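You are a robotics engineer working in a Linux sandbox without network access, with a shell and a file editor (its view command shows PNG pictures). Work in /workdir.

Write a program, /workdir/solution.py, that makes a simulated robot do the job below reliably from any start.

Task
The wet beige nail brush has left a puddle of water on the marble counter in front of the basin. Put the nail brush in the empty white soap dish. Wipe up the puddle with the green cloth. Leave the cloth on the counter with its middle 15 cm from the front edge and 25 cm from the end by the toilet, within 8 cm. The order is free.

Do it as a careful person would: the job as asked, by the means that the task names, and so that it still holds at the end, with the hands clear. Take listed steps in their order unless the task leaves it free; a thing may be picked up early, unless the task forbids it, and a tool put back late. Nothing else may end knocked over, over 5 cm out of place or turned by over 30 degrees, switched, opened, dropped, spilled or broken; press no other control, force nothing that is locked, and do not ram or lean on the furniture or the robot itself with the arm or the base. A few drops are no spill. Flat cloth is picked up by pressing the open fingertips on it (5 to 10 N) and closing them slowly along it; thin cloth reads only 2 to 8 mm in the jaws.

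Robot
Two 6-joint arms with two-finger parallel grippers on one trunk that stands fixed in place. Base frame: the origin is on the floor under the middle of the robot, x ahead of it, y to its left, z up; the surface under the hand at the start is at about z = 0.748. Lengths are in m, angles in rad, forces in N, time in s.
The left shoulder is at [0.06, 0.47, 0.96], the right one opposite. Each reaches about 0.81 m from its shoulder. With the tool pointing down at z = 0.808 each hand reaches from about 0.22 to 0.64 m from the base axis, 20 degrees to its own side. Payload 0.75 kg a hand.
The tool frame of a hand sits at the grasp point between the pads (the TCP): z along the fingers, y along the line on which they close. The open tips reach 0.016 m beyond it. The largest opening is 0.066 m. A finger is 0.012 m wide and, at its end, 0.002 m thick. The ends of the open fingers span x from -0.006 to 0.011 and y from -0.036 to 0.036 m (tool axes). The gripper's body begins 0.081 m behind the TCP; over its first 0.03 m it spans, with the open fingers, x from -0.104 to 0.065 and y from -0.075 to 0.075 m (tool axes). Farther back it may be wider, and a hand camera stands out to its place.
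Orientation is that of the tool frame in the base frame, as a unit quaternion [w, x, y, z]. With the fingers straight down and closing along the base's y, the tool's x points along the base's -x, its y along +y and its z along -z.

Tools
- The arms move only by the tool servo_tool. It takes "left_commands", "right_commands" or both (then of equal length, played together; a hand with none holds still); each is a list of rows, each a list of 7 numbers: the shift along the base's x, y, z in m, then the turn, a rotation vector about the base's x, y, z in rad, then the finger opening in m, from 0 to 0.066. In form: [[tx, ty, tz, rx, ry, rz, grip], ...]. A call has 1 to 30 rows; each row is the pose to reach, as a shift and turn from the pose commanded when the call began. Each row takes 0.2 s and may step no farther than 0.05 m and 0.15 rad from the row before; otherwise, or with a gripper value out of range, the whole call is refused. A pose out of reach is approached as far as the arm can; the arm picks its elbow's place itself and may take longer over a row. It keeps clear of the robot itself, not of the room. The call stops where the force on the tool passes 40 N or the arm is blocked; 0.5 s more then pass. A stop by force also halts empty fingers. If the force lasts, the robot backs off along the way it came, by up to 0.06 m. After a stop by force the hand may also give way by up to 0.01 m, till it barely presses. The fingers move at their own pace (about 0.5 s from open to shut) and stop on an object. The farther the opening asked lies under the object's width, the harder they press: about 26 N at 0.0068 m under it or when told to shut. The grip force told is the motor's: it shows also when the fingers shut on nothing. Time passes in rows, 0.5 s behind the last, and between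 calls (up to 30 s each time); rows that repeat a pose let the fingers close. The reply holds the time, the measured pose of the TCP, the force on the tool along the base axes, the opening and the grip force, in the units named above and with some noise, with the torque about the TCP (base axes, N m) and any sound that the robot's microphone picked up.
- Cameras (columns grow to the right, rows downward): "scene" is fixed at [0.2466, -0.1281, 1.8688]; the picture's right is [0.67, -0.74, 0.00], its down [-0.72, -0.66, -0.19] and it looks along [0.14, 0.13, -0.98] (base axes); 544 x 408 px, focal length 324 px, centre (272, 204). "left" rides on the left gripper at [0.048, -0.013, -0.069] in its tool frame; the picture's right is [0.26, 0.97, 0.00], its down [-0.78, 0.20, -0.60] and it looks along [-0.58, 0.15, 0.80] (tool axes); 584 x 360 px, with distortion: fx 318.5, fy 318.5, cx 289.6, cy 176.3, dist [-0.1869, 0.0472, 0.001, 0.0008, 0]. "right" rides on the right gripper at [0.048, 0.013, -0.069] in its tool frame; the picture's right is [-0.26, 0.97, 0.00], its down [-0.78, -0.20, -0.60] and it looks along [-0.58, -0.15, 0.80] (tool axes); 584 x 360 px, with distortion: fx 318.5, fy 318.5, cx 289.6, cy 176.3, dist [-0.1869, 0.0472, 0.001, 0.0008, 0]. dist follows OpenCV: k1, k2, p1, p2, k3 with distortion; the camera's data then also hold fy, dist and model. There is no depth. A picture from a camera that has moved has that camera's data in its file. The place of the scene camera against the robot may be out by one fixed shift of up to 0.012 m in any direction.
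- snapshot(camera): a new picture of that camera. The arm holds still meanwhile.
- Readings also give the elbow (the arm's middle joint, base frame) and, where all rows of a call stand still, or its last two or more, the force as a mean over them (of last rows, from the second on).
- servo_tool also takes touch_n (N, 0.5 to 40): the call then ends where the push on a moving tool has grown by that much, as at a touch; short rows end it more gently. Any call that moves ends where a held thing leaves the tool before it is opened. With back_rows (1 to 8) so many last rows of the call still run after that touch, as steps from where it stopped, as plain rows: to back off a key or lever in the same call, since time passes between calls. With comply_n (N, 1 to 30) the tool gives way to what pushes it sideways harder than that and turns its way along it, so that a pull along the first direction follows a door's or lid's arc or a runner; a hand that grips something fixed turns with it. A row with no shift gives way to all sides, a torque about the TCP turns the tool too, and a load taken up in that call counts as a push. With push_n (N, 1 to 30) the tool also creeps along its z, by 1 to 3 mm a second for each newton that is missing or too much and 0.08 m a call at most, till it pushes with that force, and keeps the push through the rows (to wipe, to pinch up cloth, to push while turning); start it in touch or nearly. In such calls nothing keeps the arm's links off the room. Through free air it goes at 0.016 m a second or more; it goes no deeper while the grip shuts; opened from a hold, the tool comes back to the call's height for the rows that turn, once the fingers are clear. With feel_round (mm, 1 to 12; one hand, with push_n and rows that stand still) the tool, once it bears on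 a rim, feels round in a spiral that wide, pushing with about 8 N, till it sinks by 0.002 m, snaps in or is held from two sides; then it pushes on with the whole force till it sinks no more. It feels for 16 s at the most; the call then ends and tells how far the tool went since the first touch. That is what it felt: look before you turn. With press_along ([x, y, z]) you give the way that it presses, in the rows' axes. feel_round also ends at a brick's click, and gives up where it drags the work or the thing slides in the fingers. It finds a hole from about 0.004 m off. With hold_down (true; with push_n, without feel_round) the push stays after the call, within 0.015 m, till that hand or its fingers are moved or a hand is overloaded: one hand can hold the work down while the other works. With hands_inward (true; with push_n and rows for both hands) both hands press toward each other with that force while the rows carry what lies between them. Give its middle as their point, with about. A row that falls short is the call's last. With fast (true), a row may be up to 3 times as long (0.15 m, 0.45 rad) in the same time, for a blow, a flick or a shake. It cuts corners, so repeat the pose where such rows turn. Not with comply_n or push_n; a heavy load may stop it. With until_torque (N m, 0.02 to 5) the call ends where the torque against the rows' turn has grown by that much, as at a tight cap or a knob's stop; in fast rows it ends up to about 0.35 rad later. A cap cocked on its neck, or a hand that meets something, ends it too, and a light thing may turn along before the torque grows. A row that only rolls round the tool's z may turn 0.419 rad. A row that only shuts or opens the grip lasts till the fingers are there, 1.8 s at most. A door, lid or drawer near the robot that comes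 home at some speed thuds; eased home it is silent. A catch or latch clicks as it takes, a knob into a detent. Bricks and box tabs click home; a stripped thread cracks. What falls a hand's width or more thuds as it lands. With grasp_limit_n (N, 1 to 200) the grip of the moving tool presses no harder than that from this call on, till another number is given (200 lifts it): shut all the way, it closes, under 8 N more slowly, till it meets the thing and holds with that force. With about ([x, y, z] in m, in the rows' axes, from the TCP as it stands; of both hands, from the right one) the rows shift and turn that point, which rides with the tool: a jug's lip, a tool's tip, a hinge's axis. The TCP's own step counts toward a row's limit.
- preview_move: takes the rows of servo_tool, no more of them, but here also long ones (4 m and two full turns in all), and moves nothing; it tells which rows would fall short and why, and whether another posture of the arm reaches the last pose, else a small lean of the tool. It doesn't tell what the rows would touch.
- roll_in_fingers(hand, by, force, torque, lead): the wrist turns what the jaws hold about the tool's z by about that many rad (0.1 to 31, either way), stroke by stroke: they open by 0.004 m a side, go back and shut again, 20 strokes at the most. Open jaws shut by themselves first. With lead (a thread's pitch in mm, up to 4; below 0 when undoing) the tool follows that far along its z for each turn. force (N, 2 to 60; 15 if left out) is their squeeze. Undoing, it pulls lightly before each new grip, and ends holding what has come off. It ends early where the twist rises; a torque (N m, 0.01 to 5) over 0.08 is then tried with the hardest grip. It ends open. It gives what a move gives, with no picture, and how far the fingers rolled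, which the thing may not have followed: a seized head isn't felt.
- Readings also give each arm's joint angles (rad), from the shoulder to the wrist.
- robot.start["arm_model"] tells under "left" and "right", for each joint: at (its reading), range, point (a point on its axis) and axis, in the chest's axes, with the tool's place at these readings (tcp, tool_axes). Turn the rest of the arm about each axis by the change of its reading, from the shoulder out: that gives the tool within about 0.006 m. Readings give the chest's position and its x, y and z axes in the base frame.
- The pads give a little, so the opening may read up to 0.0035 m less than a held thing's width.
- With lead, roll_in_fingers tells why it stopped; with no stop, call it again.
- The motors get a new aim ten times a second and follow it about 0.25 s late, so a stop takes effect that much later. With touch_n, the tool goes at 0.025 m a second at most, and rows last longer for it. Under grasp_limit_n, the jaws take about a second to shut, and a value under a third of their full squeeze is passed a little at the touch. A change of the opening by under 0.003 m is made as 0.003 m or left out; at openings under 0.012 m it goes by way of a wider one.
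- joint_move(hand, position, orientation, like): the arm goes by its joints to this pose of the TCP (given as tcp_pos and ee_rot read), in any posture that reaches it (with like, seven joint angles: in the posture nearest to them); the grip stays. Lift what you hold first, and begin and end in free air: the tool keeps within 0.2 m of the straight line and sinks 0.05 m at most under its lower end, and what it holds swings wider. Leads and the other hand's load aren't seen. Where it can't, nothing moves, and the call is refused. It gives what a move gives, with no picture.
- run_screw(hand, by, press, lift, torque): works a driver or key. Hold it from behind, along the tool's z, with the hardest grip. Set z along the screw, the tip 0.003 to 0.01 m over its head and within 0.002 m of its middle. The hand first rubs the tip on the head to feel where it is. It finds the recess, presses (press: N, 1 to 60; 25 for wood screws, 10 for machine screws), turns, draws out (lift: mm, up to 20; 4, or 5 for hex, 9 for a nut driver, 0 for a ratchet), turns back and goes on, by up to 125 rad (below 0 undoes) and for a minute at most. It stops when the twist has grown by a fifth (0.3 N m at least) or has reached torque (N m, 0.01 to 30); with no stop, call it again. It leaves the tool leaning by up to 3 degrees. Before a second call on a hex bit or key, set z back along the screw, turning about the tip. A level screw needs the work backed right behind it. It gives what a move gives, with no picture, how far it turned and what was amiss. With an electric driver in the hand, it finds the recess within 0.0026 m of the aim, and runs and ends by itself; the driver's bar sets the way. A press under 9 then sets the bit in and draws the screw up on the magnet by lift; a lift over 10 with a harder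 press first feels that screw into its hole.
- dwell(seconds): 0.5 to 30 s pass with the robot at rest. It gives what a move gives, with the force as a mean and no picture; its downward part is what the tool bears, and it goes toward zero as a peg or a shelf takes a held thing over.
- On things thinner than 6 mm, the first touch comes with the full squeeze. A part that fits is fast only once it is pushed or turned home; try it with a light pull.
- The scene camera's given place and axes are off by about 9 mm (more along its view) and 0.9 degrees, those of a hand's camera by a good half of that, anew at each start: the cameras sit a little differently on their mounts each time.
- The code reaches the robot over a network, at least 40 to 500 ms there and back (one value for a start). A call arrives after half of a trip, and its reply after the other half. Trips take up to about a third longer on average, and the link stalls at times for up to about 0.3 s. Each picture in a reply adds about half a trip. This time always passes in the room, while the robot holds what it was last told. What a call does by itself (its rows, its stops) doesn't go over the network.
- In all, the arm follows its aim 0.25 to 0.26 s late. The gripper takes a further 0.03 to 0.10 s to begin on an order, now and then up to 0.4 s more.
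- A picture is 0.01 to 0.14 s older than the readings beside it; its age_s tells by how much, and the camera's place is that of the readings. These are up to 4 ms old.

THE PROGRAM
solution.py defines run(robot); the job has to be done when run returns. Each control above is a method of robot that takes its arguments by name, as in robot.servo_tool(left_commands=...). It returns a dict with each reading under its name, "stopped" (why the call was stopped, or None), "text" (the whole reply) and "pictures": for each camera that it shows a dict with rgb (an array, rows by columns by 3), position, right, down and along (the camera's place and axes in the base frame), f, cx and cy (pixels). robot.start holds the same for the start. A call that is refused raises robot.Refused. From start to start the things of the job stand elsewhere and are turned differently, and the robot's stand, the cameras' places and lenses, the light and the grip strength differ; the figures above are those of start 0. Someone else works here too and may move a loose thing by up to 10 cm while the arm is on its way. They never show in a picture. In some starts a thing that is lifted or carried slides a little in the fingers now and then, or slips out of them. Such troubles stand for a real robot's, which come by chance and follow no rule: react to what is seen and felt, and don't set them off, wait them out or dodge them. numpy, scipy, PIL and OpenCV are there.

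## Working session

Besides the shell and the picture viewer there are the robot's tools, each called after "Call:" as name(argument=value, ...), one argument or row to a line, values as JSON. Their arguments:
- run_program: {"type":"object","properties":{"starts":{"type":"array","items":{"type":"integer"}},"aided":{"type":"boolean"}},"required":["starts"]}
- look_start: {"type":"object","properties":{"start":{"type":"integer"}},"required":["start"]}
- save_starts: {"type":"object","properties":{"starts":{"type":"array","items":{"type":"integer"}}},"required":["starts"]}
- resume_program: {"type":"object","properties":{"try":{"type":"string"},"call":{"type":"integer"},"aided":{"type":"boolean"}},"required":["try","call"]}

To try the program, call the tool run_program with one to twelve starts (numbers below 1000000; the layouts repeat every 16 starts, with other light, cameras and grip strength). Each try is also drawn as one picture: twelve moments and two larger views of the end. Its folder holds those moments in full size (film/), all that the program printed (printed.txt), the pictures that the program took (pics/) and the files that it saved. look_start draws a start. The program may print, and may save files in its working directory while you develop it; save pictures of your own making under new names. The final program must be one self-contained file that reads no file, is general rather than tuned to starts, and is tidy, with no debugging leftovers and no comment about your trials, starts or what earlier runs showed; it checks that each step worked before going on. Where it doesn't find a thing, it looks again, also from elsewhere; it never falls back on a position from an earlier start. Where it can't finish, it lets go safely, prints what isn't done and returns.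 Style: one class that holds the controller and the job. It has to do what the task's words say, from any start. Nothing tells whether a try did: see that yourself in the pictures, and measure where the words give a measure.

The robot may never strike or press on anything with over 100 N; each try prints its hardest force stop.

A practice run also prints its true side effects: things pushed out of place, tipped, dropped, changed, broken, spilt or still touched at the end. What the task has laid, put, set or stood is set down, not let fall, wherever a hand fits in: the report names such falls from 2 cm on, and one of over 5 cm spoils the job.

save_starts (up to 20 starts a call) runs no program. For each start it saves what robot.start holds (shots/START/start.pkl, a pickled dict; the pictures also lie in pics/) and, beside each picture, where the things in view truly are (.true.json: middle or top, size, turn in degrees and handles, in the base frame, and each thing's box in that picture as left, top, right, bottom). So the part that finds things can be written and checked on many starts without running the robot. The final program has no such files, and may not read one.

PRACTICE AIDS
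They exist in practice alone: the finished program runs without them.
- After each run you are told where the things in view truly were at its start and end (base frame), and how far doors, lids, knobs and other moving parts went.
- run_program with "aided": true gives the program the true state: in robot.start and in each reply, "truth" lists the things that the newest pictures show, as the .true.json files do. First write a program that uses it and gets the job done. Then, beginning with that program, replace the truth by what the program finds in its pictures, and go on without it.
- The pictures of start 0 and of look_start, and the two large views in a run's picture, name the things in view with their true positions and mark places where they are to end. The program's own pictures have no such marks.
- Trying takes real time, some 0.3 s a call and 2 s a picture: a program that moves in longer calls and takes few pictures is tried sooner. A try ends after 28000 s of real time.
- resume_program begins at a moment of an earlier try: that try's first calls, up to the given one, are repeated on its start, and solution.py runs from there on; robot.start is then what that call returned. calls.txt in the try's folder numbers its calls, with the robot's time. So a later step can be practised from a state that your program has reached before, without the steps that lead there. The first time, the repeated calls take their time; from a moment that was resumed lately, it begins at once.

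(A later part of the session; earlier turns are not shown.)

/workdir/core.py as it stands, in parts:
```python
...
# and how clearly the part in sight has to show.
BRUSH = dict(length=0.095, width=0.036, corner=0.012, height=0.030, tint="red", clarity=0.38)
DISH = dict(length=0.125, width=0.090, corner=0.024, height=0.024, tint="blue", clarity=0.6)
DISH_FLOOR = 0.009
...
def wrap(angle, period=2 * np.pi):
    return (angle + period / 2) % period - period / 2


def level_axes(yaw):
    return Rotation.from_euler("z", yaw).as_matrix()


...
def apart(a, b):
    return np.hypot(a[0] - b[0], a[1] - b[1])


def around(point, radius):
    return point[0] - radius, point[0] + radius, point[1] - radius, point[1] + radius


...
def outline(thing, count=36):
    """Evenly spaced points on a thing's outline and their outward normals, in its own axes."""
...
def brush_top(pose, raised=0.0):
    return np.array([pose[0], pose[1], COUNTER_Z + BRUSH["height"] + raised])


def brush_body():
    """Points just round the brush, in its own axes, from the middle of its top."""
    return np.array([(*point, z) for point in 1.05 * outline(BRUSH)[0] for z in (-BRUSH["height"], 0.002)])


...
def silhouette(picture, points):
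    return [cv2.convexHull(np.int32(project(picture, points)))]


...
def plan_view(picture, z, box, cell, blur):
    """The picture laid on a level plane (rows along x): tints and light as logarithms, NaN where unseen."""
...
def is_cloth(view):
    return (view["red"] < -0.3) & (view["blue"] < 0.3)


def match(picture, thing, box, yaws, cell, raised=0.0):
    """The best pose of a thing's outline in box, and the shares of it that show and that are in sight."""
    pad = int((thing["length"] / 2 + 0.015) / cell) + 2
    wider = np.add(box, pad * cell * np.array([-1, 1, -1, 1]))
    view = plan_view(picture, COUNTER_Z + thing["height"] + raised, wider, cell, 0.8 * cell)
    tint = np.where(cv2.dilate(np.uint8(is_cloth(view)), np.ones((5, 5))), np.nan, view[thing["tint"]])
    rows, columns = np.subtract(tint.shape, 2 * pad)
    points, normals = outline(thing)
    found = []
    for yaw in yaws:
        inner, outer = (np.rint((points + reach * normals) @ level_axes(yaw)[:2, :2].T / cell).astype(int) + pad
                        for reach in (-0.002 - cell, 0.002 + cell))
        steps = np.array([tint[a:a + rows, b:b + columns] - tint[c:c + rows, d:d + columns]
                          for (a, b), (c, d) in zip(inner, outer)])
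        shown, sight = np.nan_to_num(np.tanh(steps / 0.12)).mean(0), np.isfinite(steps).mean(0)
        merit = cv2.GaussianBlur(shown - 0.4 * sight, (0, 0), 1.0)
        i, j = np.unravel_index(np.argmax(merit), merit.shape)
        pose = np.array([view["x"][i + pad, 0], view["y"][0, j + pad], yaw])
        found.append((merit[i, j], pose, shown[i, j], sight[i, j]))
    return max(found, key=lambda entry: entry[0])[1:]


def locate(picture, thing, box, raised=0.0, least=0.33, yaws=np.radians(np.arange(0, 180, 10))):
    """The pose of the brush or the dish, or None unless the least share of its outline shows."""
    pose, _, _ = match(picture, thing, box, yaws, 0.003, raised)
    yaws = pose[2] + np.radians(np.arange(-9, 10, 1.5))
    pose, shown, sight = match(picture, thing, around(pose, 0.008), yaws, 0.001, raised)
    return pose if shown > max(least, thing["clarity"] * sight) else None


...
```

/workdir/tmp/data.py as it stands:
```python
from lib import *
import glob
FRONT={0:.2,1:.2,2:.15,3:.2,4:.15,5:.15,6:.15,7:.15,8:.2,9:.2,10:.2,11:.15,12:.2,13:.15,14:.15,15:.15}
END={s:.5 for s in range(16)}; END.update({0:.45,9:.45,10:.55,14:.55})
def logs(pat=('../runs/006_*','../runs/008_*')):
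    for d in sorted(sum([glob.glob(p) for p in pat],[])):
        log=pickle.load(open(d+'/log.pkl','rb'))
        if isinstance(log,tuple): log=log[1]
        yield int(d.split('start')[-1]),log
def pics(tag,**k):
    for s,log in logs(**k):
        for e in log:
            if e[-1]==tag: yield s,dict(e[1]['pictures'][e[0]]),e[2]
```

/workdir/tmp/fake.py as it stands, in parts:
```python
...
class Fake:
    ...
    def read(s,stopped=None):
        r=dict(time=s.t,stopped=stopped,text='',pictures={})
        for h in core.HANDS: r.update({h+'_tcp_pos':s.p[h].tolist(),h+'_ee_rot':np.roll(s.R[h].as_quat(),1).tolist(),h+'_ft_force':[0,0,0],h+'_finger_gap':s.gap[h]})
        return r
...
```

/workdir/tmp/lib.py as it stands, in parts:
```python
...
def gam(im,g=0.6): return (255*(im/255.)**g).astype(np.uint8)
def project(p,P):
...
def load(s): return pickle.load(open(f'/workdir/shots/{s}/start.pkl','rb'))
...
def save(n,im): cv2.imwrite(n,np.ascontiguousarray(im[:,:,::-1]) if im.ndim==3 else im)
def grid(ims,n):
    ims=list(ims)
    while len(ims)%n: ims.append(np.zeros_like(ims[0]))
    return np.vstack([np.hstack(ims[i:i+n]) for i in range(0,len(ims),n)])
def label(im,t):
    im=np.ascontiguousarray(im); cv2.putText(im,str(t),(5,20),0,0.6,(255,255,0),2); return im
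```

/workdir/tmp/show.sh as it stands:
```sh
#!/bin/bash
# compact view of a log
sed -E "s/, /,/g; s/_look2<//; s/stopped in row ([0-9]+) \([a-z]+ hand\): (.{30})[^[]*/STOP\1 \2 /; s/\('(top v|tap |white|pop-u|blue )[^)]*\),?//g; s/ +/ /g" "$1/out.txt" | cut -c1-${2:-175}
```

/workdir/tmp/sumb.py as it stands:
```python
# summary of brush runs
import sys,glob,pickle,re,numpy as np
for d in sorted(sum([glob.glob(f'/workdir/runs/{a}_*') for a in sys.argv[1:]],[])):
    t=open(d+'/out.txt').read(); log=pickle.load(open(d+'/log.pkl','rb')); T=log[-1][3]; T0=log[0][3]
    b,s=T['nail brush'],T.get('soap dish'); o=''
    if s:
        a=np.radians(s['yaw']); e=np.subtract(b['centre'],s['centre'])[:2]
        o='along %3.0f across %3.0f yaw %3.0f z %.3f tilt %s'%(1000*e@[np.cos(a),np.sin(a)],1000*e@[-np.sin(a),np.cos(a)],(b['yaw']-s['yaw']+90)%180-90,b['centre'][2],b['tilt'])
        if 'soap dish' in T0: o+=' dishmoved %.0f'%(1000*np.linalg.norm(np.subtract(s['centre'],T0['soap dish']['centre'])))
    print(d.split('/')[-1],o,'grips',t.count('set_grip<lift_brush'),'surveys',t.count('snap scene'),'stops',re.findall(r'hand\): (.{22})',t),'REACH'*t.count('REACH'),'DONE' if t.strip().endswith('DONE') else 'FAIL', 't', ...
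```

```bash
cd /workdir/tmp; python sumb.py 017; ./show.sh ../runs/017_start91 165 | sed -E "s/,\('green[^)]*\)//" | sed -n 3,215p | grep -v -E "let_go|rise<|park\]" | cut -c1-150
```

```text
017_start101 along  -1 across   6 yaw  -1 z 0.774 tilt 0 dishmoved 0 grips 1 surveys 2 stops []  DONE t 46.0
017_start107 along   7 across  -7 yaw   1 z 0.774 tilt 0 dishmoved 1 grips 1 surveys 2 stops []  DONE t 36.2
017_start109 along   8 across  -2 yaw  -7 z 0.774 tilt 0 dishmoved 0 grips 1 surveys 2 stops []  DONE t 57.6
017_start83 along   0 across  -4 yaw  -6 z 0.774 tilt 0 dishmoved 2 grips 1 surveys 2 stops ['the force on the tool ']  DONE t 48.8
017_start85 along   1 across   5 yaw   0 z 0.774 tilt 0 dishmoved 0 grips 1 surveys 2 stops []  DONE t 37.9
017_start88 along   1 across  -0 yaw   4 z 0.774 tilt 0 dishmoved 1 grips 2 surveys 2 stops ['the force on the tool ']  DONE t 81.0
017_start91 along   8 across  -3 yaw  -9 z 0.774 tilt 0 dishmoved 14 grips 5 surveys 8 stops ['the force on the tool ', 'the force on the tool ', 'the force on the tool ', 'the held thing left th']  DONE t 233.1
017_start92 along  -4 across   5 yaw  -2 z 0.774 tilt 0 dishmoved 0 grips 1 surveys 2 stops []  DONE t 54.3
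017_start93 along  10 across  -2 yaw   1 z 0.774 tilt 0 dishmoved 0 grips 1 surveys 2 stops []  DONE t 50.3
017_start94 along   5 across  -1 yaw  -1 z 0.774 tilt 0 dishmoved 0 grips 1 surveys 2 stops []  DONE t 41.5
017_start95 along  -6 across   2 yaw  -1 z 0.774 tilt 0 dishmoved 0 grips 2 surveys 3 stops []  DONE t 66.4
017_start97 along  -5 across   6 yaw   0 z 0.774 tilt 0 dishmoved 0 grips 1 surveys 2 stops []  DONE t 56.3
 3 snap scene #0 [search<find_brush_and_dish<stow_brush] [('nail ',[0.295,0.073,0.765],163.0,0),('soap ',[0.249,-0.108,0.76],6
 dish [0.239,-0.097] 6 shown 0.95 sight 1.00
 4 snap scene #1 [search<find_brush_and_dish<stow_brush] [('nail ',[0.295,0.073,0.765],163.0,0),('soap ',[0.249,-0.108,0.76],6
 brush [0.284,0.082] -15 shown 0.57 sight 1.00
 5 12.0 r n19 d[-0.067,0.716,-0.106] -> [0.2329,0.0703,0.8929] [-15,0,7] F[-8.0,-24.0,-3.0] gap 0.0661 [move<travel<take_brush] 5s
 6 snap right #2 [take_brush<stow_brush] [('nail ',[0.295,0.073,0.765],163.0,0),('soap ',[0.249,-0.108,0.76],6.0,0)]
 brush [0.306,0.062] -14 shown 0.80 sight 1.00
 7 14.5 r n6 d[0.073,-0.008,-0.079] -> [0.3026,0.0627,0.8146] [-14,0,5] F[-12.0,-25.0,2.0] gap 0.0661 [move<travel<take_brush] 3s
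 8 snap right #3 [take_brush<stow_brush] [('nail ',[0.295,0.073,0.765],163.0,0),('soap ',[0.249,-0.108,0.76],6.0,0)]
 brush [0.298,0.064] -14 shown 0.64 sight 0.75
 9 17.5 r n5 d[0.0,0.0,-0.037] -> [0.3055,0.0667,0.7817] [-14,0,6] F[0.0,4.0,5.0] gap 0.0661 [move<take_brush<stow_brush] 2s
 10 18.7 r n1 d[-0.003,-0.004,-0.004] -> [0.3034,0.0628,0.7769] [-14,0,5] F[4.0,8.0,4.0] gap 0.0661 [move<take_brush<stow_brush] 1s
 11 snap right #4 [take_brush<stow_brush] [('nail ',[0.295,0.073,0.765],163.0,0),('soap ',[0.249,-0.108,0.76],6.0,0)]
 brush [0.296,0.067] -14 shown 0.60 sight 0.75
 12 21.1 r n1 d[0.0,0.0,0.0] -> [0.3026,0.061,0.7752] [-14,0,4] F[8.0,18.0,7.0] gap 0.0361 inhand [-11.0,7.0,-10.0] tilt 1 [set_grip<lift_brush<take_b
 15 snap right #5 [side_view<put_in_dish<stow_brush] [('nail ',[0.294,0.071,0.816],163.0,0),('soap ',[0.249,-0.108,0.76],6.0,0
 16 26.2 r n4 d[-0.016,-0.059,-0.006] -> [0.2875,0.0079,0.8305] [6,0,1] F[11.0,23.0,-5.0] gap 0.0361 inhand [-9.0,8.0,-12.0] tilt 2 [move<carry<put_in
 17 snap right #6 [dish_from_beside<put_in_dish<stow_brush] [('nail ',[0.278,0.015,0.819],-177.0,2),('soap ',[0.249,-0.108,0.7
 dish [0.275,-0.119] 5 shown 0.25 sight 0.28
 18 28.8 r n6 d[-0.005,-0.126,-0.01] -> [0.2834,-0.1159,0.8295] [5,0,0] F[9.0,15.0,-5.0] gap 0.0361 inhand [-7.0,8.0,-14.0] tilt 4 [move<carry<hover] 
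 19 30.3 r n3 d[-0.003,-0.006,-0.022] -> [0.2831,-0.1203,0.8211] [5,1,1] F[4.0,6.0,3.0] gap 0.0361 inhand [-6.0,8.0,-14.0] tilt 4 [move<hover<put_in_d
 20 31.6 r n2 d[-0.002,-0.001,-0.014] -> [0.2803,-0.126,0.8062] [5,0,0] F[-7.0,-12.0,2.0] gap 0.0361 inhand [-7.0,8.0,-14.0] tilt 5 [move<hover<put_in
 21 32.8 r n1 d[0.0,0.004,0.001] -> [0.2807,-0.1223,0.8066] [5,0,0] F[-8.0,-14.0,2.0] gap 0.0361 inhand [-7.0,8.0,-14.0] tilt 5 [move<hover<put_in_dis
 22 snap right #7 [dish_below<put_in_dish<stow_brush] [('nail ',[0.273,-0.115,0.793],-179.0,5),('soap ',[0.249,-0.108,0.76],6.
 dish [0.274,-0.118] 9 shown 0.15 sight 0.17
 23 36.1 r n10 d[0.0,0.0,0.0] -> [0.2813,-0.1172,0.7957] [5,0,0] F[-1.0,-1.0,10.0] gap 0.0353 inhand [-6.0,9.0,-13.0] tilt 12 [press_down<set_down<put
 24 38.9 r n10 d[0.0,0.0,0.0] -> [0.2813,-0.117,0.7957] [5,0,0] F[-2.0,-2.0,12.0] gap 0.0353 inhand [-6.0,9.0,-13.0] tilt 12 [press_down<set_down<put_
 30 46.3 r n3 d[-0.092,0.013,0.027] -> [0.1959,-0.0973,0.8899] [6,0,0] F[6.0,16.0,-3.0] gap 0.0661 [move<travel<look_at] 1s
 31 snap right #8 [look_at<settle_brush<stow_brush] [('nail ',[0.275,-0.109,0.783],179.0,12),('soap ',[0.249,-0.108,0.76],6.0,
 brush [0.285,-0.118] 1 shown 0.74 sight 1.00
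 dish [0.274,-0.118] 8 shown 0.43 sight 0.78
 33 snap scene #9 [search<find_brush_and_dish<stow_brush] [('nail ',[0.275,-0.109,0.783],179.0,12),('soap ',[0.249,-0.108,0.76
 dish [0.24,-0.097] 6 shown 0.81 sight 1.00
 34 snap scene #10 [search<find_brush_and_dish<stow_brush] [('nail ',[0.275,-0.109,0.783],179.0,12),('soap ',[0.249,-0.108,0.7
 brush [0.265,-0.098] -1 shown 0.54 sight 1.00
 35 55.8 r n14 d[-0.081,0.539,-0.109] -> [0.216,-0.1056,0.8973] [-1,0,0] F[-5.0,-14.0,-2.0] gap 0.0661 [move<travel<take_brush] 3s
 36 snap right #11 [take_brush<stow_brush] [('nail ',[0.275,-0.109,0.783],179.0,12),('soap ',[0.249,-0.108,0.76],6.0,0)]
 brush [0.283,-0.12] 0 shown 0.77 sight 1.00
 37 58.2 r n5 d[0.067,-0.014,-0.068] -> [0.2818,-0.1167,0.8312] [0,0,0] F[-5.0,-7.0,3.0] gap 0.0661 [move<travel<take_brush] 2s
 38 60.6 r n5 d[0.0,0.0,-0.039] -> [0.2841,-0.1146,0.794] [0,0,0] F[2.0,4.0,6.0] gap 0.0661 [move<take_brush<stow_brush] 2s
 39 61.6 r n1 d[-0.002,-0.002,-0.002] -> [0.2812,-0.1167,0.7913] [0,0,0] F[3.0,4.0,6.0] gap 0.0661 [move<take_brush<stow_brush] 1s
 40 63.4 r n1 d[0.0,0.0,0.0] -> [0.2811,-0.1176,0.7904] [0,0,0] F[-1.0,0.0,8.0] gap 0.0353 inhand [-7.0,8.0,-7.0] tilt 13 [set_grip<lift_brush<take_br
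 43 snap right #12 [side_view<put_in_dish<stow_brush] [('nail ',[0.275,-0.11,0.819],176.0,12),('soap ',[0.249,-0.108,0.76],6.0
 44 68.2 r n5 d[-0.003,0.12,-0.008] -> [0.2833,0.0038,0.8307] [6,1,1] F[-9.0,-20.0,-0.0] gap 0.0353 inhand [-7.0,9.0,-6.0] tilt 14 [move<carry<put_in_
 45 snap right #13 [dish_from_beside<put_in_dish<stow_brush] [('nail ',[0.275,0.013,0.825],-177.0,14),('soap ',[0.249,-0.108,0
 dish [0.274,-0.12] 5 shown 0.25 sight 0.28
 46 70.7 r n5 d[-0.011,-0.124,-0.005] -> [0.27,-0.1169,0.8171] [5,0,0] F[7.0,13.0,-6.0] gap 0.0353 inhand [-6.0,9.0,-7.0] tilt 13 [move<carry<hover] 2
 47 72.0 r n2 d[0.0,-0.007,-0.009] -> [0.2693,-0.1237,0.8095] [5,0,0] F[8.0,15.0,-6.0] gap 0.0353 inhand [-7.0,8.0,-7.0] tilt 13 [move<hover<put_in_di
 48 snap right #14 [dish_below<put_in_dish<stow_brush] [('nail ',[0.262,-0.116,0.802],-179.0,13),('soap ',[0.249,-0.108,0.76],
 dish [0.271,-0.12] 5 shown 0.15 sight 0.19
 49 75.4 r n10 d[0.0,0.0,0.0] -> [0.2721,-0.1202,0.7923] [5,0,1] F[1.0,5.0,6.0] gap 0.0353 inhand [-5.0,8.0,-7.0] tilt 15 [press_down<set_down<put_in_
 50 78.3 r n10 d[0.0,0.0,0.0] -> [0.273,-0.1196,0.7889] [5,1,1] F[-1.0,-1.0,12.0] gap 0.0350 inhand [-5.0,8.0,-7.0] tilt 13 [press_down<set_down<put_i
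 56 86.0 r n3 d[-0.083,0.016,0.026] -> [0.1973,-0.0981,0.8891] [6,0,0] F[6.0,15.0,-4.0] gap 0.0661 [move<travel<look_at] 1s
 57 snap right #15 [look_at<settle_brush<stow_brush] [('nail ',[0.266,-0.111,0.781],-179.0,12),('soap ',[0.249,-0.108,0.76],6.
 brush [0.275,-0.122] 3 shown 0.75 sight 1.00
 dish [0.273,-0.119] 8 shown 0.48 sight 0.81
 59 snap scene #16 [search<find_brush_and_dish<stow_brush] [('nail ',[0.266,-0.111,0.781],-179.0,12),('soap ',[0.249,-0.108,0.
 dish [0.453,-0.617] -86 shown 0.49 sight 0.50
 60 snap scene #17 [search<find_brush_and_dish<stow_brush] [('nail ',[0.266,-0.111,0.781],-179.0,12),('soap ',[0.249,-0.108,0.
 brush [0.256,-0.1] 0 shown 0.54 sight 1.00
 61 95.4 r n14 d[-0.09,0.534,-0.122] -> [0.2081,-0.1104,0.8845] [0,0,-1] F[-5.0,-14.0,-2.0] gap 0.0661 [move<travel<take_brush] 3s
 62 snap right #18 [take_brush<stow_brush] [('nail ',[0.266,-0.111,0.781],-179.0,12),('soap ',[0.249,-0.108,0.76],6.0,0)]
 brush [0.278,-0.124] 3 shown 0.69 sight 1.00
 63 97.8 r n5 d[0.07,-0.014,-0.069] -> [0.2744,-0.1216,0.8167] [3,0,0] F[-4.0,-7.0,4.0] gap 0.0661 [move<travel<take_brush] 2s
 64 snap right #19 [take_brush<stow_brush] [('nail ',[0.266,-0.111,0.781],-179.0,12),('soap ',[0.249,-0.108,0.76],6.0,0)]
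 brush [0.288,-0.123] 2 shown 0.51 sight 0.92
 65 99.5 r n1 d[0.014,-0.001,0.001] -> [0.2872,-0.1237,0.8156] [2,0,0] F[-9.0,-12.0,1.0] gap 0.0661 [move<travel<take_brush] 1s
 66 snap right #20 [take_brush<stow_brush] [('nail ',[0.266,-0.111,0.781],-179.0,12),('soap ',[0.249,-0.108,0.76],6.0,0)]
 brush [0.286,-0.123] 3 shown 0.51 sight 0.78
 67 102.3 r n5 d[0.0,0.0,-0.038] -> [0.2912,-0.1203,0.7875] [2,0,0] F[-2.0,1.0,21.0] gap 0.0661 [move<take_brush<stow_brush] 2s
 68 103.6 r n2 d[-0.004,-0.003,-0.009] -> [0.2913,-0.1205,0.7879] [2,0,0] F[-1.0,-3.0,33.0] gap 0.0661 [move<take_brush<stow_brush] 1s
 69 105.2 r n2 d[-0.004,-0.003,-0.01] -> [0.2909,-0.1204,0.7876] [2,0,0] F[-3.0,-6.0,-2.0] gap 0.0658 STOP2 the force on the tool passed i [move<take_
 70 snap right #21 [take_brush<stow_brush] [('nail ',[0.266,-0.111,0.781],-179.0,12),('soap ',[0.249,-0.108,0.76],6.0,0)]
 brush [0.291,-0.124] 4 shown 0.43 sight 0.81
 71 107.1 r n2 d[0.0,0.0,-0.01] -> [0.2922,-0.1188,0.7877] [2,0,1] F[-4.0,-5.0,13.0] gap 0.0661 [move<take_brush<stow_brush] 1s
 72 108.5 r n2 d[-0.001,-0.002,-0.01] -> [0.2928,-0.118,0.788] [2,1,1] F[-3.0,-5.0,30.0] gap 0.0661 [move<take_brush<stow_brush] 2s
 73 109.8 r n2 d[-0.002,-0.002,-0.01] -> [0.2925,-0.118,0.7878] [1,0,1] F[-4.0,-4.0,2.0] gap 0.0658 STOP2 the force on the tool passed i [move<take_br
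 74 snap right #22 [take_brush<stow_brush] [('nail ',[0.266,-0.11,0.781],-178.0,12),('soap ',[0.25,-0.107,0.76],6.0,0)]
 brush [0.29,-0.122] 4 shown 0.41 sight 0.81
 75 111.7 r n2 d[0.0,0.0,-0.01] -> [0.2939,-0.1169,0.7878] [1,1,1] F[-5.0,-6.0,14.0] gap 0.0661 [move<take_brush<stow_brush] 2s
 76 112.9 r n2 d[-0.001,-0.001,-0.01] -> [0.2967,-0.1141,0.7824] [1,1,2] F[1.0,3.0,10.0] gap 0.0655 [move<take_brush<stow_brush] 1s
 77 114.1 r n1 d[-0.004,-0.004,-0.004] -> [0.2955,-0.1148,0.7798] [1,1,2] F[-3.0,-6.0,12.0] gap 0.0655 [move<take_brush<stow_brush] 1s
 78 snap right #23 [take_brush<stow_brush] [('nail ',[0.268,-0.113,0.78],-175.0,12),('soap ',[0.253,-0.11,0.76],7.0,0)]
 brush [0.261,-0.127] 21 shown 0.27 sight 0.53
 81 118.8 r n2 d[-0.056,-0.012,0.024] -> [0.2463,-0.1207,0.8885] [4,0,1] F[7.0,14.0,-3.0] gap 0.0661 [move<travel<take_brush] 1s
 82 snap right #24 [take_brush<stow_brush] [('nail ',[0.262,-0.118,0.775],-175.0,2),('soap ',[0.249,-0.116,0.76],3.0,0)]
 brush [0.273,-0.133] 8 shown 0.80 sight 1.00
 83 121.1 r n4 d[0.027,-0.012,-0.07] -> [0.2702,-0.1323,0.8318] [8,0,1] F[2.0,5.0,6.0] gap 0.0661 [move<travel<take_brush] 1s
 84 122.2 r n1 d[0.003,-0.001,-0.014] -> [0.2703,-0.1367,0.8139] [8,0,0] F[-9.0,-13.0,1.0] gap 0.0661 [move<travel<take_brush] 1s
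 85 123.2 r n1 d[0.003,0.004,0.004] -> [0.2728,-0.1335,0.8164] [8,0,0] F[-8.0,-11.0,1.0] gap 0.0661 [move<travel<take_brush] 1s
 86 snap right #25 [take_brush<stow_brush] [('nail ',[0.262,-0.118,0.775],-175.0,2),('soap ',[0.249,-0.116,0.76],3.0,0)]
 brush [0.274,-0.128] 11 shown 0.73 sight 0.81
 87 126.3 r n5 d[0.0,0.0,-0.038] -> [0.2774,-0.1292,0.7874] [8,0,0] F[1.0,2.0,15.0] gap 0.0661 [move<take_brush<stow_brush] 2s
 88 127.5 r n2 d[-0.005,-0.004,-0.009] -> [0.2776,-0.1294,0.7875] [8,0,0] F[5.0,5.0,30.0] gap 0.0661 [move<take_brush<stow_brush] 1s
 89 129.2 r n2 d[-0.005,-0.004,-0.009] -> [0.2771,-0.1291,0.7872] [8,0,0] F[-3.0,-4.0,1.0] gap 0.0658 STOP2 the force on the tool passed i [move<take_
 90 snap right #26 [take_brush<stow_brush] [('nail ',[0.262,-0.118,0.775],-175.0,2),('soap ',[0.249,-0.116,0.76],4.0,0)]
 brush [0.276,-0.126] 11 shown 0.68 sight 0.81
 91 131.1 r n2 d[0.0,0.0,-0.009] -> [0.2784,-0.1277,0.7859] [8,1,0] F[-2.0,-2.0,5.0] gap 0.0658 [move<take_brush<stow_brush] 2s
 92 132.4 r n2 d[-0.001,-0.001,-0.008] -> [0.2794,-0.1253,0.7801] [8,1,1] F[1.0,3.0,10.0] gap 0.0655 [move<take_brush<stow_brush] 2s
 93 133.4 r n1 d[-0.002,-0.004,-0.002] -> [0.2789,-0.1263,0.78] [8,1,1] F[2.0,5.0,8.0] gap 0.0655 [move<take_brush<stow_brush] 1s
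 94 snap right #27 [take_brush<stow_brush] [('nail ',[0.261,-0.12,0.776],-175.0,2),('soap ',[0.25,-0.117,0.761],3.0,2)]
 brush [0.275,-0.127] 8 shown 0.67 sight 0.81
 95 136.0 r n1 d[0.0,0.0,0.0] -> [0.2768,-0.1301,0.7755] [8,0,0] F[-0.0,1.0,4.0] gap 0.0328 inhand [-17.0,9.0,-0.0] tilt 3 [set_grip<lift_brush<take_b
 98 snap right #28 [side_view<put_in_dish<stow_brush] [('nail ',[0.258,-0.125,0.826],-176.0,2),('soap ',[0.25,-0.119,0.76],1.0
 99 144.0 r n20 d[0.251,-0.425,-0.007] -> [0.5279,-0.5441,0.8322] [-77,1,1] F[-18.0,2.0,1.0] gap 0.0325 inhand [-9.0,1.0,-2.0] tilt 4 [move<carry<put_
100 145.5 r n3 d[0.025,-0.054,-0.006] -> [0.553,-0.5984,0.8256] [-87,0,0] F[-19.0,6.0,1.0] gap 0.0325 inhand [-8.0,1.0,-2.0] tilt 5 [move<carry<put_in
101 snap right #29 [dish_from_beside<put_in_dish<stow_brush] [('nail ',[0.554,-0.59,0.824],89.0,5),('soap ',[0.25,-0.119,0.76]
 dish [0.479,-0.652] -83 shown 0.22 sight 0.22
102 147.9 r n4 d[-0.074,-0.055,0.007] -> [0.4804,-0.6512,0.8204] [-84,0,-1] F[18.0,-7.0,-5.0] gap 0.0325 inhand [-6.0,1.0,-1.0] tilt 5 [move<carry<hov
103 149.1 r n2 d[-0.005,-0.001,-0.013] -> [0.4746,-0.6521,0.8081] [-83,0,0] F[19.0,-7.0,-7.0] gap 0.0325 inhand [-6.0,1.0,-2.0] tilt 4 [move<hover<put
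104 snap right #30 [dish_below<put_in_dish<stow_brush] [('nail ',[0.475,-0.646,0.806],92.0,4),('soap ',[0.25,-0.119,0.76],1.0,
 dish [0.471,-0.645] -83 shown 0.17 sight 0.19
105 152.6 r n10 d[0.0,0.0,0.0] -> [0.4793,-0.6554,0.7934] [-83,1,2] F[4.0,-1.0,6.0] gap 0.0325 inhand [-5.0,0.0,-2.0] tilt 4 [press_down<set_down<put_
106 155.4 r n10 d[0.0,0.0,0.0] -> [0.4811,-0.6562,0.7686] [-84,1,2] F[2.0,-0.0,12.0] gap 0.0322 inhand [-4.0,-1.0,-2.0] tilt 2 [press_down<set_down<pu
107 158.2 r n10 d[0.0,0.0,0.0] -> [0.4806,-0.6562,0.768] [-83,1,2] F[0.0,0.0,11.0] gap 0.0322 inhand [-4.0,-0.0,-1.0] tilt 1 [press_down<set_down<put_
113 166.3 r n3 d[-0.032,0.09,0.025] -> [0.4565,-0.5731,0.8919] [-87,0,0] F[15.0,-6.0,-2.0] gap 0.0661 [move<travel<look_at] 1s
114 snap right #31 [look_at<settle_brush<stow_brush] [('nail ',[0.475,-0.651,0.767],89.0,0),('soap ',[0.25,-0.119,0.76],1.0,0)
 brush [0.471,-0.647] -88 shown 0.92 sight 0.94
 dish [0.484,-0.635] 1 shown 0.37 sight 0.53
 dish [0.471,-0.647] -88 shown 0.92 sight 0.94
 dish [0.471,-0.648] -88 shown 0.83 sight 0.83
 dish [0.471,-0.644] -88 shown 0.82 sight 0.86
 dish [0.472,-0.64] -88 shown 0.69 sight 0.86
 lies_in -> 0.0
115 168.0 r n1 d[0.013,-0.024,0.01] -> [0.466,-0.5923,0.9109] [-88,0,0] F[-16.0,5.0,-3.0] gap 0.0661 [move<travel<take_brush] 1s
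116 snap right #32 [take_brush<settle_brush<stow_brush] [('nail ',[0.475,-0.651,0.767],89.0,0),('soap ',[0.25,-0.119,0.76],1.0
 brush [0.469,-0.648] -86 shown 0.86 sight 0.86
117 170.7 r n6 d[0.003,-0.056,-0.083] -> [0.4674,-0.647,0.8275] [-87,0,0] F[-15.0,7.0,3.0] gap 0.0661 [move<travel<take_brush] 2s
118 172.9 r n5 d[0.0,0.0,-0.035] -> [0.4731,-0.6498,0.7965] [-87,0,0] F[6.0,-2.0,6.0] gap 0.0661 [move<take_brush<settle_brush] 2s
119 174.0 r n1 d[-0.006,0.003,-0.004] -> [0.4671,-0.6468,0.7915] [-87,0,0] F[6.0,-2.0,5.0] gap 0.0661 [move<take_brush<settle_brush] 1s
120 175.8 r n1 d[0.0,0.0,0.0] -> [0.4664,-0.6469,0.7908] [-87,0,0] F[4.0,-2.0,5.0] gap 0.0350 inhand [4.0,1.0,-24.0] tilt 0 [set_grip<lift_brush<take_
129 snap scene #33 [search<find_brush_and_dish<stow_brush] [('nail ',[0.457,-0.64,0.767],90.0,0),('soap ',[0.25,-0.119,0.76],1
 dish [0.24,-0.107] 0 shown 0.95 sight 1.00
130 snap scene #34 [search<find_brush_and_dish<stow_brush] [('nail ',[0.457,-0.64,0.767],90.0,0),('soap ',[0.25,-0.119,0.76],1
 brush [0.447,-0.613] 89 shown 0.49 sight 0.50
131 192.3 r n12 d[0.15,0.078,-0.103] -> [0.4402,-0.5612,0.9009] [-90,0,-2] F[-15.0,3.0,-1.0] gap 0.0661 [move<travel<take_brush] 3s
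132 snap right #35 [take_brush<stow_brush] [('nail ',[0.457,-0.64,0.767],90.0,0),('soap ',[0.25,-0.119,0.76],1.0,0),]
 brush [0.453,-0.648] -85 shown 0.75 sight 0.86
133 195.2 r n7 d[0.013,-0.087,-0.084] -> [0.4539,-0.6446,0.8166] [-85,0,0] F[-14.0,7.0,4.0] gap 0.0661 [move<travel<take_brush] 2s
134 snap right #36 [take_brush<stow_brush] [('nail ',[0.457,-0.64,0.767],90.0,0),('soap ',[0.25,-0.119,0.76],1.0,0),]
 brush [0.453,-0.635] -84 shown 0.58 sight 0.58
135 198.2 r n5 d[0.0,0.0,-0.039] -> [0.4595,-0.6476,0.7825] [-85,0,1] F[5.0,-3.0,5.0] gap 0.0661 [move<take_brush<stow_brush] 2s
136 199.4 r n1 d[-0.006,0.003,-0.004] -> [0.4551,-0.6453,0.7774] [-85,0,0] F[3.0,-1.0,3.0] gap 0.0661 [move<take_brush<stow_brush] 1s
137 snap right #37 [take_brush<stow_brush] [('nail ',[0.457,-0.64,0.767],90.0,0),('soap ',[0.25,-0.119,0.76],1.0,0),]
 brush [0.455,-0.638] -88 shown 0.50 sight 0.50
138 201.8 r n1 d[0.0,0.0,0.0] -> [0.4536,-0.6447,0.7767] [-85,0,0] F[-6.0,3.0,5.0] gap 0.0350 inhand [-6.0,1.0,-10.0] tilt 0 [set_grip<lift_brush<take
141 snap right #38 [side_view<put_in_dish<stow_brush] [('nail ',[0.455,-0.638,0.816],90.0,1),('soap ',[0.25,-0.119,0.76],1.0,0
142 210.0 r n20 d[-0.124,0.472,-0.007] -> [0.3353,-0.1825,0.8349] [-22,1,1] F[-10.0,-12.0,0.0] gap 0.0350 inhand [-19.0,6.0,-6.0] tilt 3 [move<carry<p
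143 212.4 r n8 d[-0.049,0.176,-0.003] -> [0.2893,-0.0079,0.8299] [0,0,0] F[-10.0,-20.0,-0.0] gap 0.0350 inhand [-20.0,9.0,-6.0] tilt 6 [move<carry<put
144 snap right #39 [dish_from_beside<put_in_dish<stow_brush] [('nail ',[0.269,0.002,0.824],176.0,6),('soap ',[0.25,-0.119,0.76
 dish [0.271,-0.134] -5 shown 0.26 sight 0.31
145 215.0 r n6 d[-0.012,-0.127,-0.004] -> [0.2755,-0.132,0.8182] [-5,0,-1] F[9.0,14.0,-6.0] gap 0.0350 inhand [-19.0,8.0,-8.0] tilt 5 [move<carry<hove
146 216.2 r n2 d[-0.0,-0.006,-0.01] -> [0.2748,-0.1386,0.8092] [-5,0,0] F[9.0,14.0,-6.0] gap 0.0350 inhand [-19.0,8.0,-7.0] tilt 6 [move<hover<put_in_
147 snap right #40 [dish_below<put_in_dish<stow_brush] [('nail ',[0.257,-0.129,0.802],169.0,6),('soap ',[0.25,-0.119,0.76],1.0
 dish [0.269,-0.132] -2 shown 0.13 sight 0.14
148 219.5 r n10 d[0.0,0.0,0.0] -> [0.2779,-0.1344,0.7922] [-6,0,1] F[2.0,3.0,7.0] gap 0.0350 inhand [-18.0,9.0,-8.0] tilt 8 [press_down<set_down<put_i
149 222.4 r n10 d[0.0,0.0,0.0] -> [0.2782,-0.1321,0.7837] [-6,1,2] F[-0.0,2.0,12.0] gap 0.0350 inhand [-18.0,8.0,-7.0] tilt 6 [press_down<set_down<put
150 225.3 r n10 d[0.0,0.0,0.0] -> [0.2781,-0.1319,0.7833] [-6,1,2] F[-1.0,2.0,13.0] gap 0.0350 inhand [-18.0,8.0,-6.0] tilt 6 [press_down<set_down<put
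156 233.1 r n3 d[-0.088,0.026,0.025] -> [0.1952,-0.1075,0.8823] [0,0,0] F[-1.0,-3.0,-10.0] gap 0.0661 [move<travel<look_at] 1s
157 snap right #41 [look_at<settle_brush<stow_brush] [('nail ',[0.26,-0.125,0.774],168.0,0),('soap ',[0.252,-0.122,0.76],-3.0,
 brush [0.278,-0.134] -8 shown 0.82 sight 1.00
 dish [0.275,-0.133] 1 shown 0.59 sight 0.86
 dish [0.278,-0.134] -8 shown 0.82 sight 1.00
 dish [0.274,-0.133] -8 shown 0.92 sight 1.00
 dish [0.274,-0.133] -8 shown 0.86 sight 1.00
 dish [0.268,-0.132] -8 shown 0.77 sight 1.00
 lies_in -> 1.0
DONE
```

```bash
cd /workdir/tmp && cat > v91.py <<'E'
from lib import *
import sys,glob; sys.path.insert(0,'..'); import core as C
log=pickle.load(open('../runs/017_start91/log.pkl','rb'))
ims=[]
def jet(a,lo,hi): 
    m=cv2.applyColorMap(np.uint8(np.clip((np.nan_to_num(a)-lo)/(hi-lo)*255,0,255)),cv2.COLORMAP_JET)[...,::-1].copy(); m[np.isnan(a)]=0; return m[::-1,::-1].copy()
for i,est in ((6,(0.275,-0.119,5)),(8,(0.274,-0.118,8)),(15,(0.273,-0.119,8))):
    c,p,last,T,who=log[i]; p['free']=np.float32(p['free'])
    im=gam(p['rgb'],0.6).copy()
    pts=C.outline(C.DISH)[0]@C.level_axes(np.radians(est[2]))[:,:2].T+[est[0],est[1],0.772]
    for u in C.project(p,pts): cv2.circle(im,(int(u[0]),int(u[1])),2,(255,0,0),-1)
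    v=C.plan_view(p,0.772,C.around((0.26,-0.118),0.1),0.001,0.0008); j=jet(v['blue'],-0.7,0.3)
    for q in pts: cv2.circle(j,(int(200-(q[1]+0.218)*1000),int(200-(q[0]-0.16)*1000)),1,(255,255,255),-1)
    ims.append(np.hstack([label(im,'#%d'%i),cv2.resize(j,(360,360))]))
c,p,last,T,who=log[16]; p['free']=np.float32(p['free'])
v=C.plan_view(p,0.772,(0.1,0.8,-0.8,-0.0),0.002,0.002); j=jet(v['blue'],-0.7,0.9); j[C.is_cloth(v)[::-1,::-1]]=255
ims.append(np.hstack([label(cv2.resize(gam(p['rgb'],0.7),(544,360)),'#16'),cv2.resize(j,(400,360))]))
save('v.png',grid(ims,2))
E
python v91.py
```

```text
(no output)
```

View /workdir/tmp/v.png

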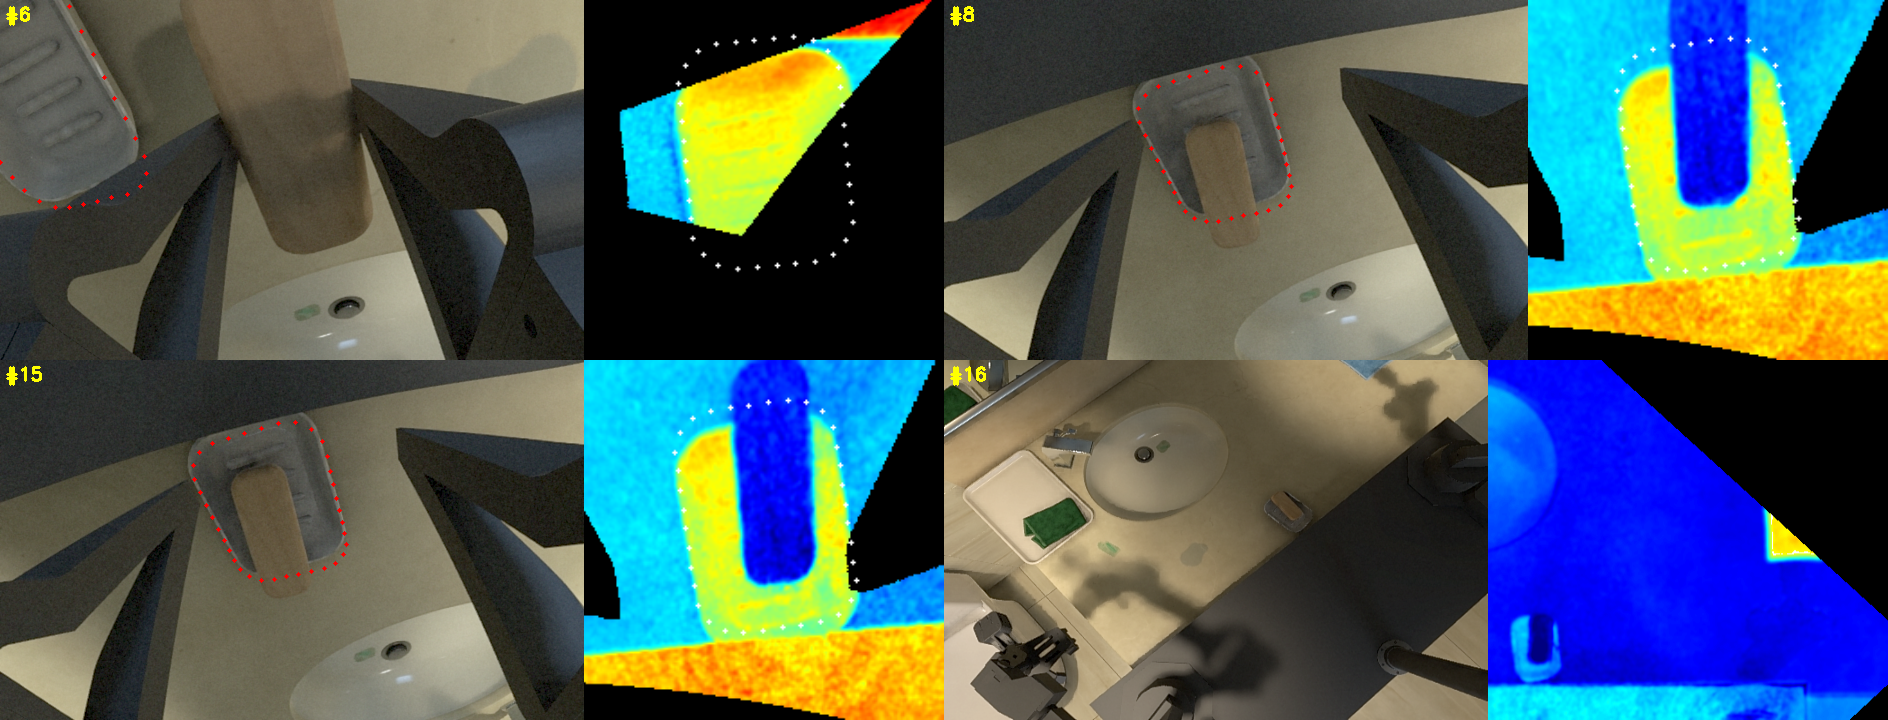

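```bash
cd /workdir/tmp && cat > tint9.py <<'E'
import sys,glob,pickle,numpy as np; sys.path.insert(0,'..'); import core as C
from data import FRONT,END
import multiprocessing as mp
def med(p,z,c,r):
    v=C.plan_view(p,z,C.around(c,r),0.002,0.002)
    if v['seen'].mean()<0.9: return None
    return [np.nanmedian(v[k]) for k in ('red','blue','light')]
def one(d):
    log=pickle.load(open(d+'/log.pkl','rb')); out=[]; s=int(d.split('start')[-1])
    for c,p,last,T,who in log:
        p['free']=np.float32(p['free'])
        if 'soap dish' not in T or c=='left': continue
        if c=='scene' and 'search' not in who: continue
        if c=='right' and 'settle' not in who and 'beside' not in who: continue
        dc=T['soap dish']['centre']; k='scene' if c=='scene' else 'hand'
        dish=C.locate(p,C.DISH,C.around(dc,0.035),least=0.1,yaws=np.radians([T['soap dish']['yaw']]))
        if dish is None: continue
        ring=lambda g:(C.outline(C.DISH)[0]+g*C.outline(C.DISH)[1])@C.level_axes(dish[2])[:2,:2].T+dish[:2]
        v=C.plan_view(p,0.772,C.around(dish,0.1),0.001,0.001)
        def at(q): 
            ij=np.rint((q-dish[:2]+0.1)/0.001).astype(int); return np.array([v[n][ij[:,0],ij[:,1]] for n in ('red','blue','light')]).T
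        a,b=at(ring(-0.004)),at(ring(0.005)); ml=np.nanmedian(v['light'])
        out.append((k,'dish',np.nanmedian(a,0),s)); out.append((k,'dishdark',np.nanpercentile(a,10,axis=0)-[0,0,ml],s))
        out.append((k,'marble',np.nanmedian(b,0),s)); out.append((k,'marbledark',np.nanpercentile(b,30,axis=0)-[0,0,ml],s))
        for n,z,cc in (('bluecloth',.75,(FRONT[s%16]+.31,END[s%16]-1.135)),('stand',.79,(0.13,dc[1]))):
            m=med(p,z,cc,0.012)
            if m: out.append((k,n,np.array(m),s)); out.append((k,n+'rel',np.array(m)-[*np.nanmedian(a,0)[:2],ml],s))
    return out
ds=sorted(glob.glob('../runs/01[34567]_*'))
with mp.Pool() as P: res=sum(P.map(one,ds),[])
for k in ('scene','hand'):
    for n in sorted({r[1] for r in res}):
        A=np.array([r[2] for r in res if r[0]==k and r[1]==n])
        if len(A): print(k,'%-13s'%n,len(A),' | '.join('%s %5.2f %5.2f %5.2f'%(t,*np.nanpercentile(A[:,i],[0,50,100])) for i,t in enumerate(('red','blue','light'))))
E
python tint9.py 2>&1 | grep -v -i warn
```

```text
scene bluecloth     56 red -0.47 -0.39 -0.30 | blue  0.28  0.43  0.55 | light  4.15  4.38  4.76
scene blueclothrel  56 red -0.51 -0.48 -0.43 | blue  0.55  0.63  0.68 | light -0.10  0.38  1.06
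scene dish          172 red  0.02  0.08  0.19 | blue -0.34 -0.20 -0.10 | light  3.18  3.84  4.48
scene dishdark      172 red -0.01  0.06  0.16 | blue -0.63 -0.24 -0.12 | light -0.79 -0.24  0.03
scene marble        172 red  0.07  0.14  0.27 | blue -0.65 -0.40 -0.29 | light  2.97  3.68  4.34
scene marbledark    172 red  0.07  0.13  0.26 | blue -0.67 -0.42 -0.30 | light -0.67 -0.34 -0.17
scene stand         172 red -0.12  0.03  0.14 | blue -0.26 -0.07  0.07 | light  1.99  2.40  2.95
scene standrel      172 red -0.14 -0.05  0.06 | blue -0.12  0.15  0.25 | light -2.43 -1.20 -0.87
hand bluecloth     11 red -0.44 -0.35  0.13 | blue -0.44  0.38  0.53 | light  4.53  4.72  5.05
hand blueclothrel  11 red -0.49 -0.48  0.06 | blue -0.20  0.65  0.68 | light  0.42  0.57  1.07
hand dish          137 red -0.02  0.08  0.14 | blue -0.32 -0.21 -0.08 | light  3.07  4.01  4.99
hand dishdark      137 red -0.05  0.06  0.12 | blue -0.80 -0.30 -0.09 | light -1.09 -0.29  0.10
hand marble        137 red  0.04  0.14  0.29 | blue -0.58 -0.46 -0.29 | light  3.32  3.94  5.07
hand marbledark    137 red  0.03  0.13  0.27 | blue -0.74 -0.48 -0.33 | light -1.20 -0.24  0.16
```

```bash
cd /workdir && cp core.py core_017.py && python - <<'E'
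s=open('core.py').read()
s=s.replace('''    tint = np.where(cv2.dilate(np.uint8(is_cloth(view)), np.ones((5, 5))), np.nan, view[thing["tint"]])
''','''    cloths = cv2.dilate(np.uint8(view["red"] < -0.2), np.ones((5, 5)))
    tint = np.where(cloths, np.nan, sum(weight * view[name] for name, weight in thing["tint"].items()))
''')
s=s.replace('tint="red", clarity','tint={"red": 1}, clarity').replace('tint="blue", clarity','tint={"blue": 1, "light": 0.25}, clarity')
open('core.py','w').write(s)
E
cd tmp && cat > td9.py <<'E'
import sys,glob,pickle,numpy as np,cv2; sys.path.insert(0,'..'); import core as C
import multiprocessing as mp
from scipy.spatial.transform import Rotation as R
KS=(0,0.12,0.22,0.35)
def one(d):
    cv2.setNumThreads(1)
    log=pickle.load(open(d+'/log.pkl','rb')); out=[]; s=int(d.split('start')[-1]); prev=None; dish0=None
    for i,(c,p,last,T,who) in enumerate(log):
        p['free']=np.float32(p['free'])
        if 'soap dish' not in T or c=='left': continue
        dc=np.array(T['soap dish']['centre'][:2]); dy=np.radians(T['soap dish']['yaw']); bc=np.array(T['nail brush']['centre'][:2]); Rz=C.level_axes(dy)[:2,:2]
        key=(tuple(dc),tuple(bc))
        for k in KS:
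            C.DISH['tint']={'blue':1,'light':k}
            if c=='scene' and 'find_brush' in who and key!=prev:
                A=np.radians(np.arange(0,180,10))
                a,sh,si=C.match(p,C.DISH,C.around(dc,0.04),A,0.003); 
                f=C.match(p,C.DISH,C.around(a,0.008),a[2]+np.radians(np.arange(-9,10,1.5)),0.001)
                q=dict(p); ring=np.c_[C.outline(C.DISH)[0]*1.25@C.level_axes(a[2])[:2,:2].T+a[:2],np.full(36,.772)]
                q['free']=cv2.fillPoly(p['free'].copy(),C.silhouette(p,ring),0)
                b,sh2,si2=C.match(q,C.DISH,C.WORK_AREA,A,0.003)
                out.append(('scene',k,s,i,sh-.4*si,sh2-.4*si2,f[1],f[2],np.degrees(C.wrap(f[0][2]-dy,np.pi)),*b[:2],sh2))
            if c=='right' and 'look_at<settle' in who:
                br=C.locate(p,C.BRUSH,C.around(dc,0.06),C.DISH_FLOOR)
                if br is None or C.apart(bc,dc)>0.05: continue
                body=C.brush_top(br,C.DISH_FLOOR)+C.brush_body()@C.level_axes(br[2]).T
                q=dict(p,free=cv2.fillPoly(p['free'].copy(),C.silhouette(p,body),0))
                a,_,_=C.match(q,C.DISH,C.around(br,0.05),np.radians(np.arange(0,180,10)),0.003)
                f=C.match(q,C.DISH,C.around(a,0.008),a[2]+np.radians(np.arange(-9,10,1.5)),0.001)
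                yaw=R.from_matrix(R.from_quat(np.roll(last['right_ee_rot'],-1)).as_matrix()*[-1,1,-1]).as_euler('ZYX')[0]
                e=((f[0][:2]-br[:2])-(dc-bc))@C.level_axes(yaw)[:2,:2]*1000
                out.append(('settle',k,s,i,*e,f[1],f[2],np.degrees(C.wrap(f[0][2]-br[2]-dy+np.radians(T['nail brush']['yaw']),np.pi)),T['nail brush']['tilt']))
        if c=='scene' and 'find_brush' in who: prev=key
    return out
ds=sorted(glob.glob('../runs/01[34567]_*'))
with mp.Pool() as P: res=sum(P.map(one,ds,1),[])
pickle.dump(res,open('td9.pkl','wb'))
for k in KS:
    A=np.array([r[2:] for r in res if r[0]=='scene' and r[1]==k])
    print('scene k',k,len(A),'true merit min %.2f med %.2f | false max %.2f med %.2f | margin min %.2f | ratio min %.2f | yaw sd %.1f | false shown max %.2f'%(A[:,2].min(),np.median(A[:,2]),A[:,3].max(),np.median(A[:,3]),(A[:,2]-A[:,3]).min(),(A[:,4]/A[:,5]).min(),A[:,6].std(),A[:,9].max()), A[np.argmax(A[:,3]),[0,1,7,8]].round(2))
    A=np.array([r[2:] for r in res if r[0]=='settle' and r[1]==k]); fl=A[:,7]<4
    print('settle k',k,len(A),'flat err mean',A[fl,2:4].mean(0).round(1),'sd',A[fl,2:4].std(0).round(1),'max',np.abs(A[fl,2:4]).max(0).round(0),'ratio min %.2f med %.2f yaw sd %.1f'%((A[:,4]/A[:,5]).min(),np.median(A[:,4]/A[:,5]),A[:,6].std()),'tilted',A[~fl,2].round(0),'L11',A[A[:,0]%16==11,2].round(0))
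E
OMP_NUM_THREADS=1 python td9.py
```

```text
scene k 0 56 true merit min 0.28 med 0.50 | false max 0.27 med 0.12 | margin min 0.05 | ratio min 0.65 | yaw sd 1.3 | false shown max 0.46 [91.    0.    0.45 -0.61]
settle k 0 54 flat err mean [ 0. -0.] sd [2.3 1. ] max [6. 2.] ratio min 0.56 med 0.94 yaw sd 1.7 tilted [ 3. -4.  4.  4.  0.  5.  4.  2. 15. 15. -3.] L11 [ 3.  1.  5. -6. -0.  1. 15. 15.  5.]
scene k 0.12 56 true merit min 0.16 med 0.51 | false max 0.27 med 0.12 | margin min 0.00 | ratio min 0.60 | yaw sd 1.2 | false shown max 0.50 [91.    0.    0.45 -0.61]
settle k 0.12 54 flat err mean [-0.1 -0.1] sd [2.  1.1] max [5. 3.] ratio min 0.68 med 0.94 yaw sd 1.6 tilted [ 3. -4.  4.  5. -2.  6.  4.  6.  5.  7. -3.] L11 [ 3.  1.  6. -4.  1. -2.  5.  7. -2.]
scene k 0.22 56 true merit min 0.09 med 0.51 | false max 0.27 med 0.15 | margin min -0.09 | ratio min 0.52 | yaw sd 1.1 | false shown max 0.58 [91.    9.    0.45 -0.61]
settle k 0.22 54 flat err mean [ 0.2 -0.3] sd [2.1 1.1] max [6. 3.] ratio min 0.68 med 0.93 yaw sd 1.4 tilted [ 3. -4.  4.  5. -2.  6.  4.  6.  8.  8. -3.] L11 [ 3.  1.  6.  1.  1.  6.  8.  8. -2.]
scene k 0.35 56 true merit min 0.03 med 0.51 | false max 0.27 med 0.16 | margin min -0.20 | ratio min 0.43 | yaw sd 11.1 | false shown max 0.64 [91.    9.    0.45 -0.61]
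settle k 0.35 54 flat err mean [0.2 1.1] sd [2.2 7. ] max [ 5. 36.] ratio min 0.29 med 0.92 yaw sd 6.9 tilted [ 3. -3.  4.  5. -2.  5.  4.  5.  8.  8. -3.] L11 [ 3.  1.  5.  2.  1.  5.  8.  8. -2.]
```

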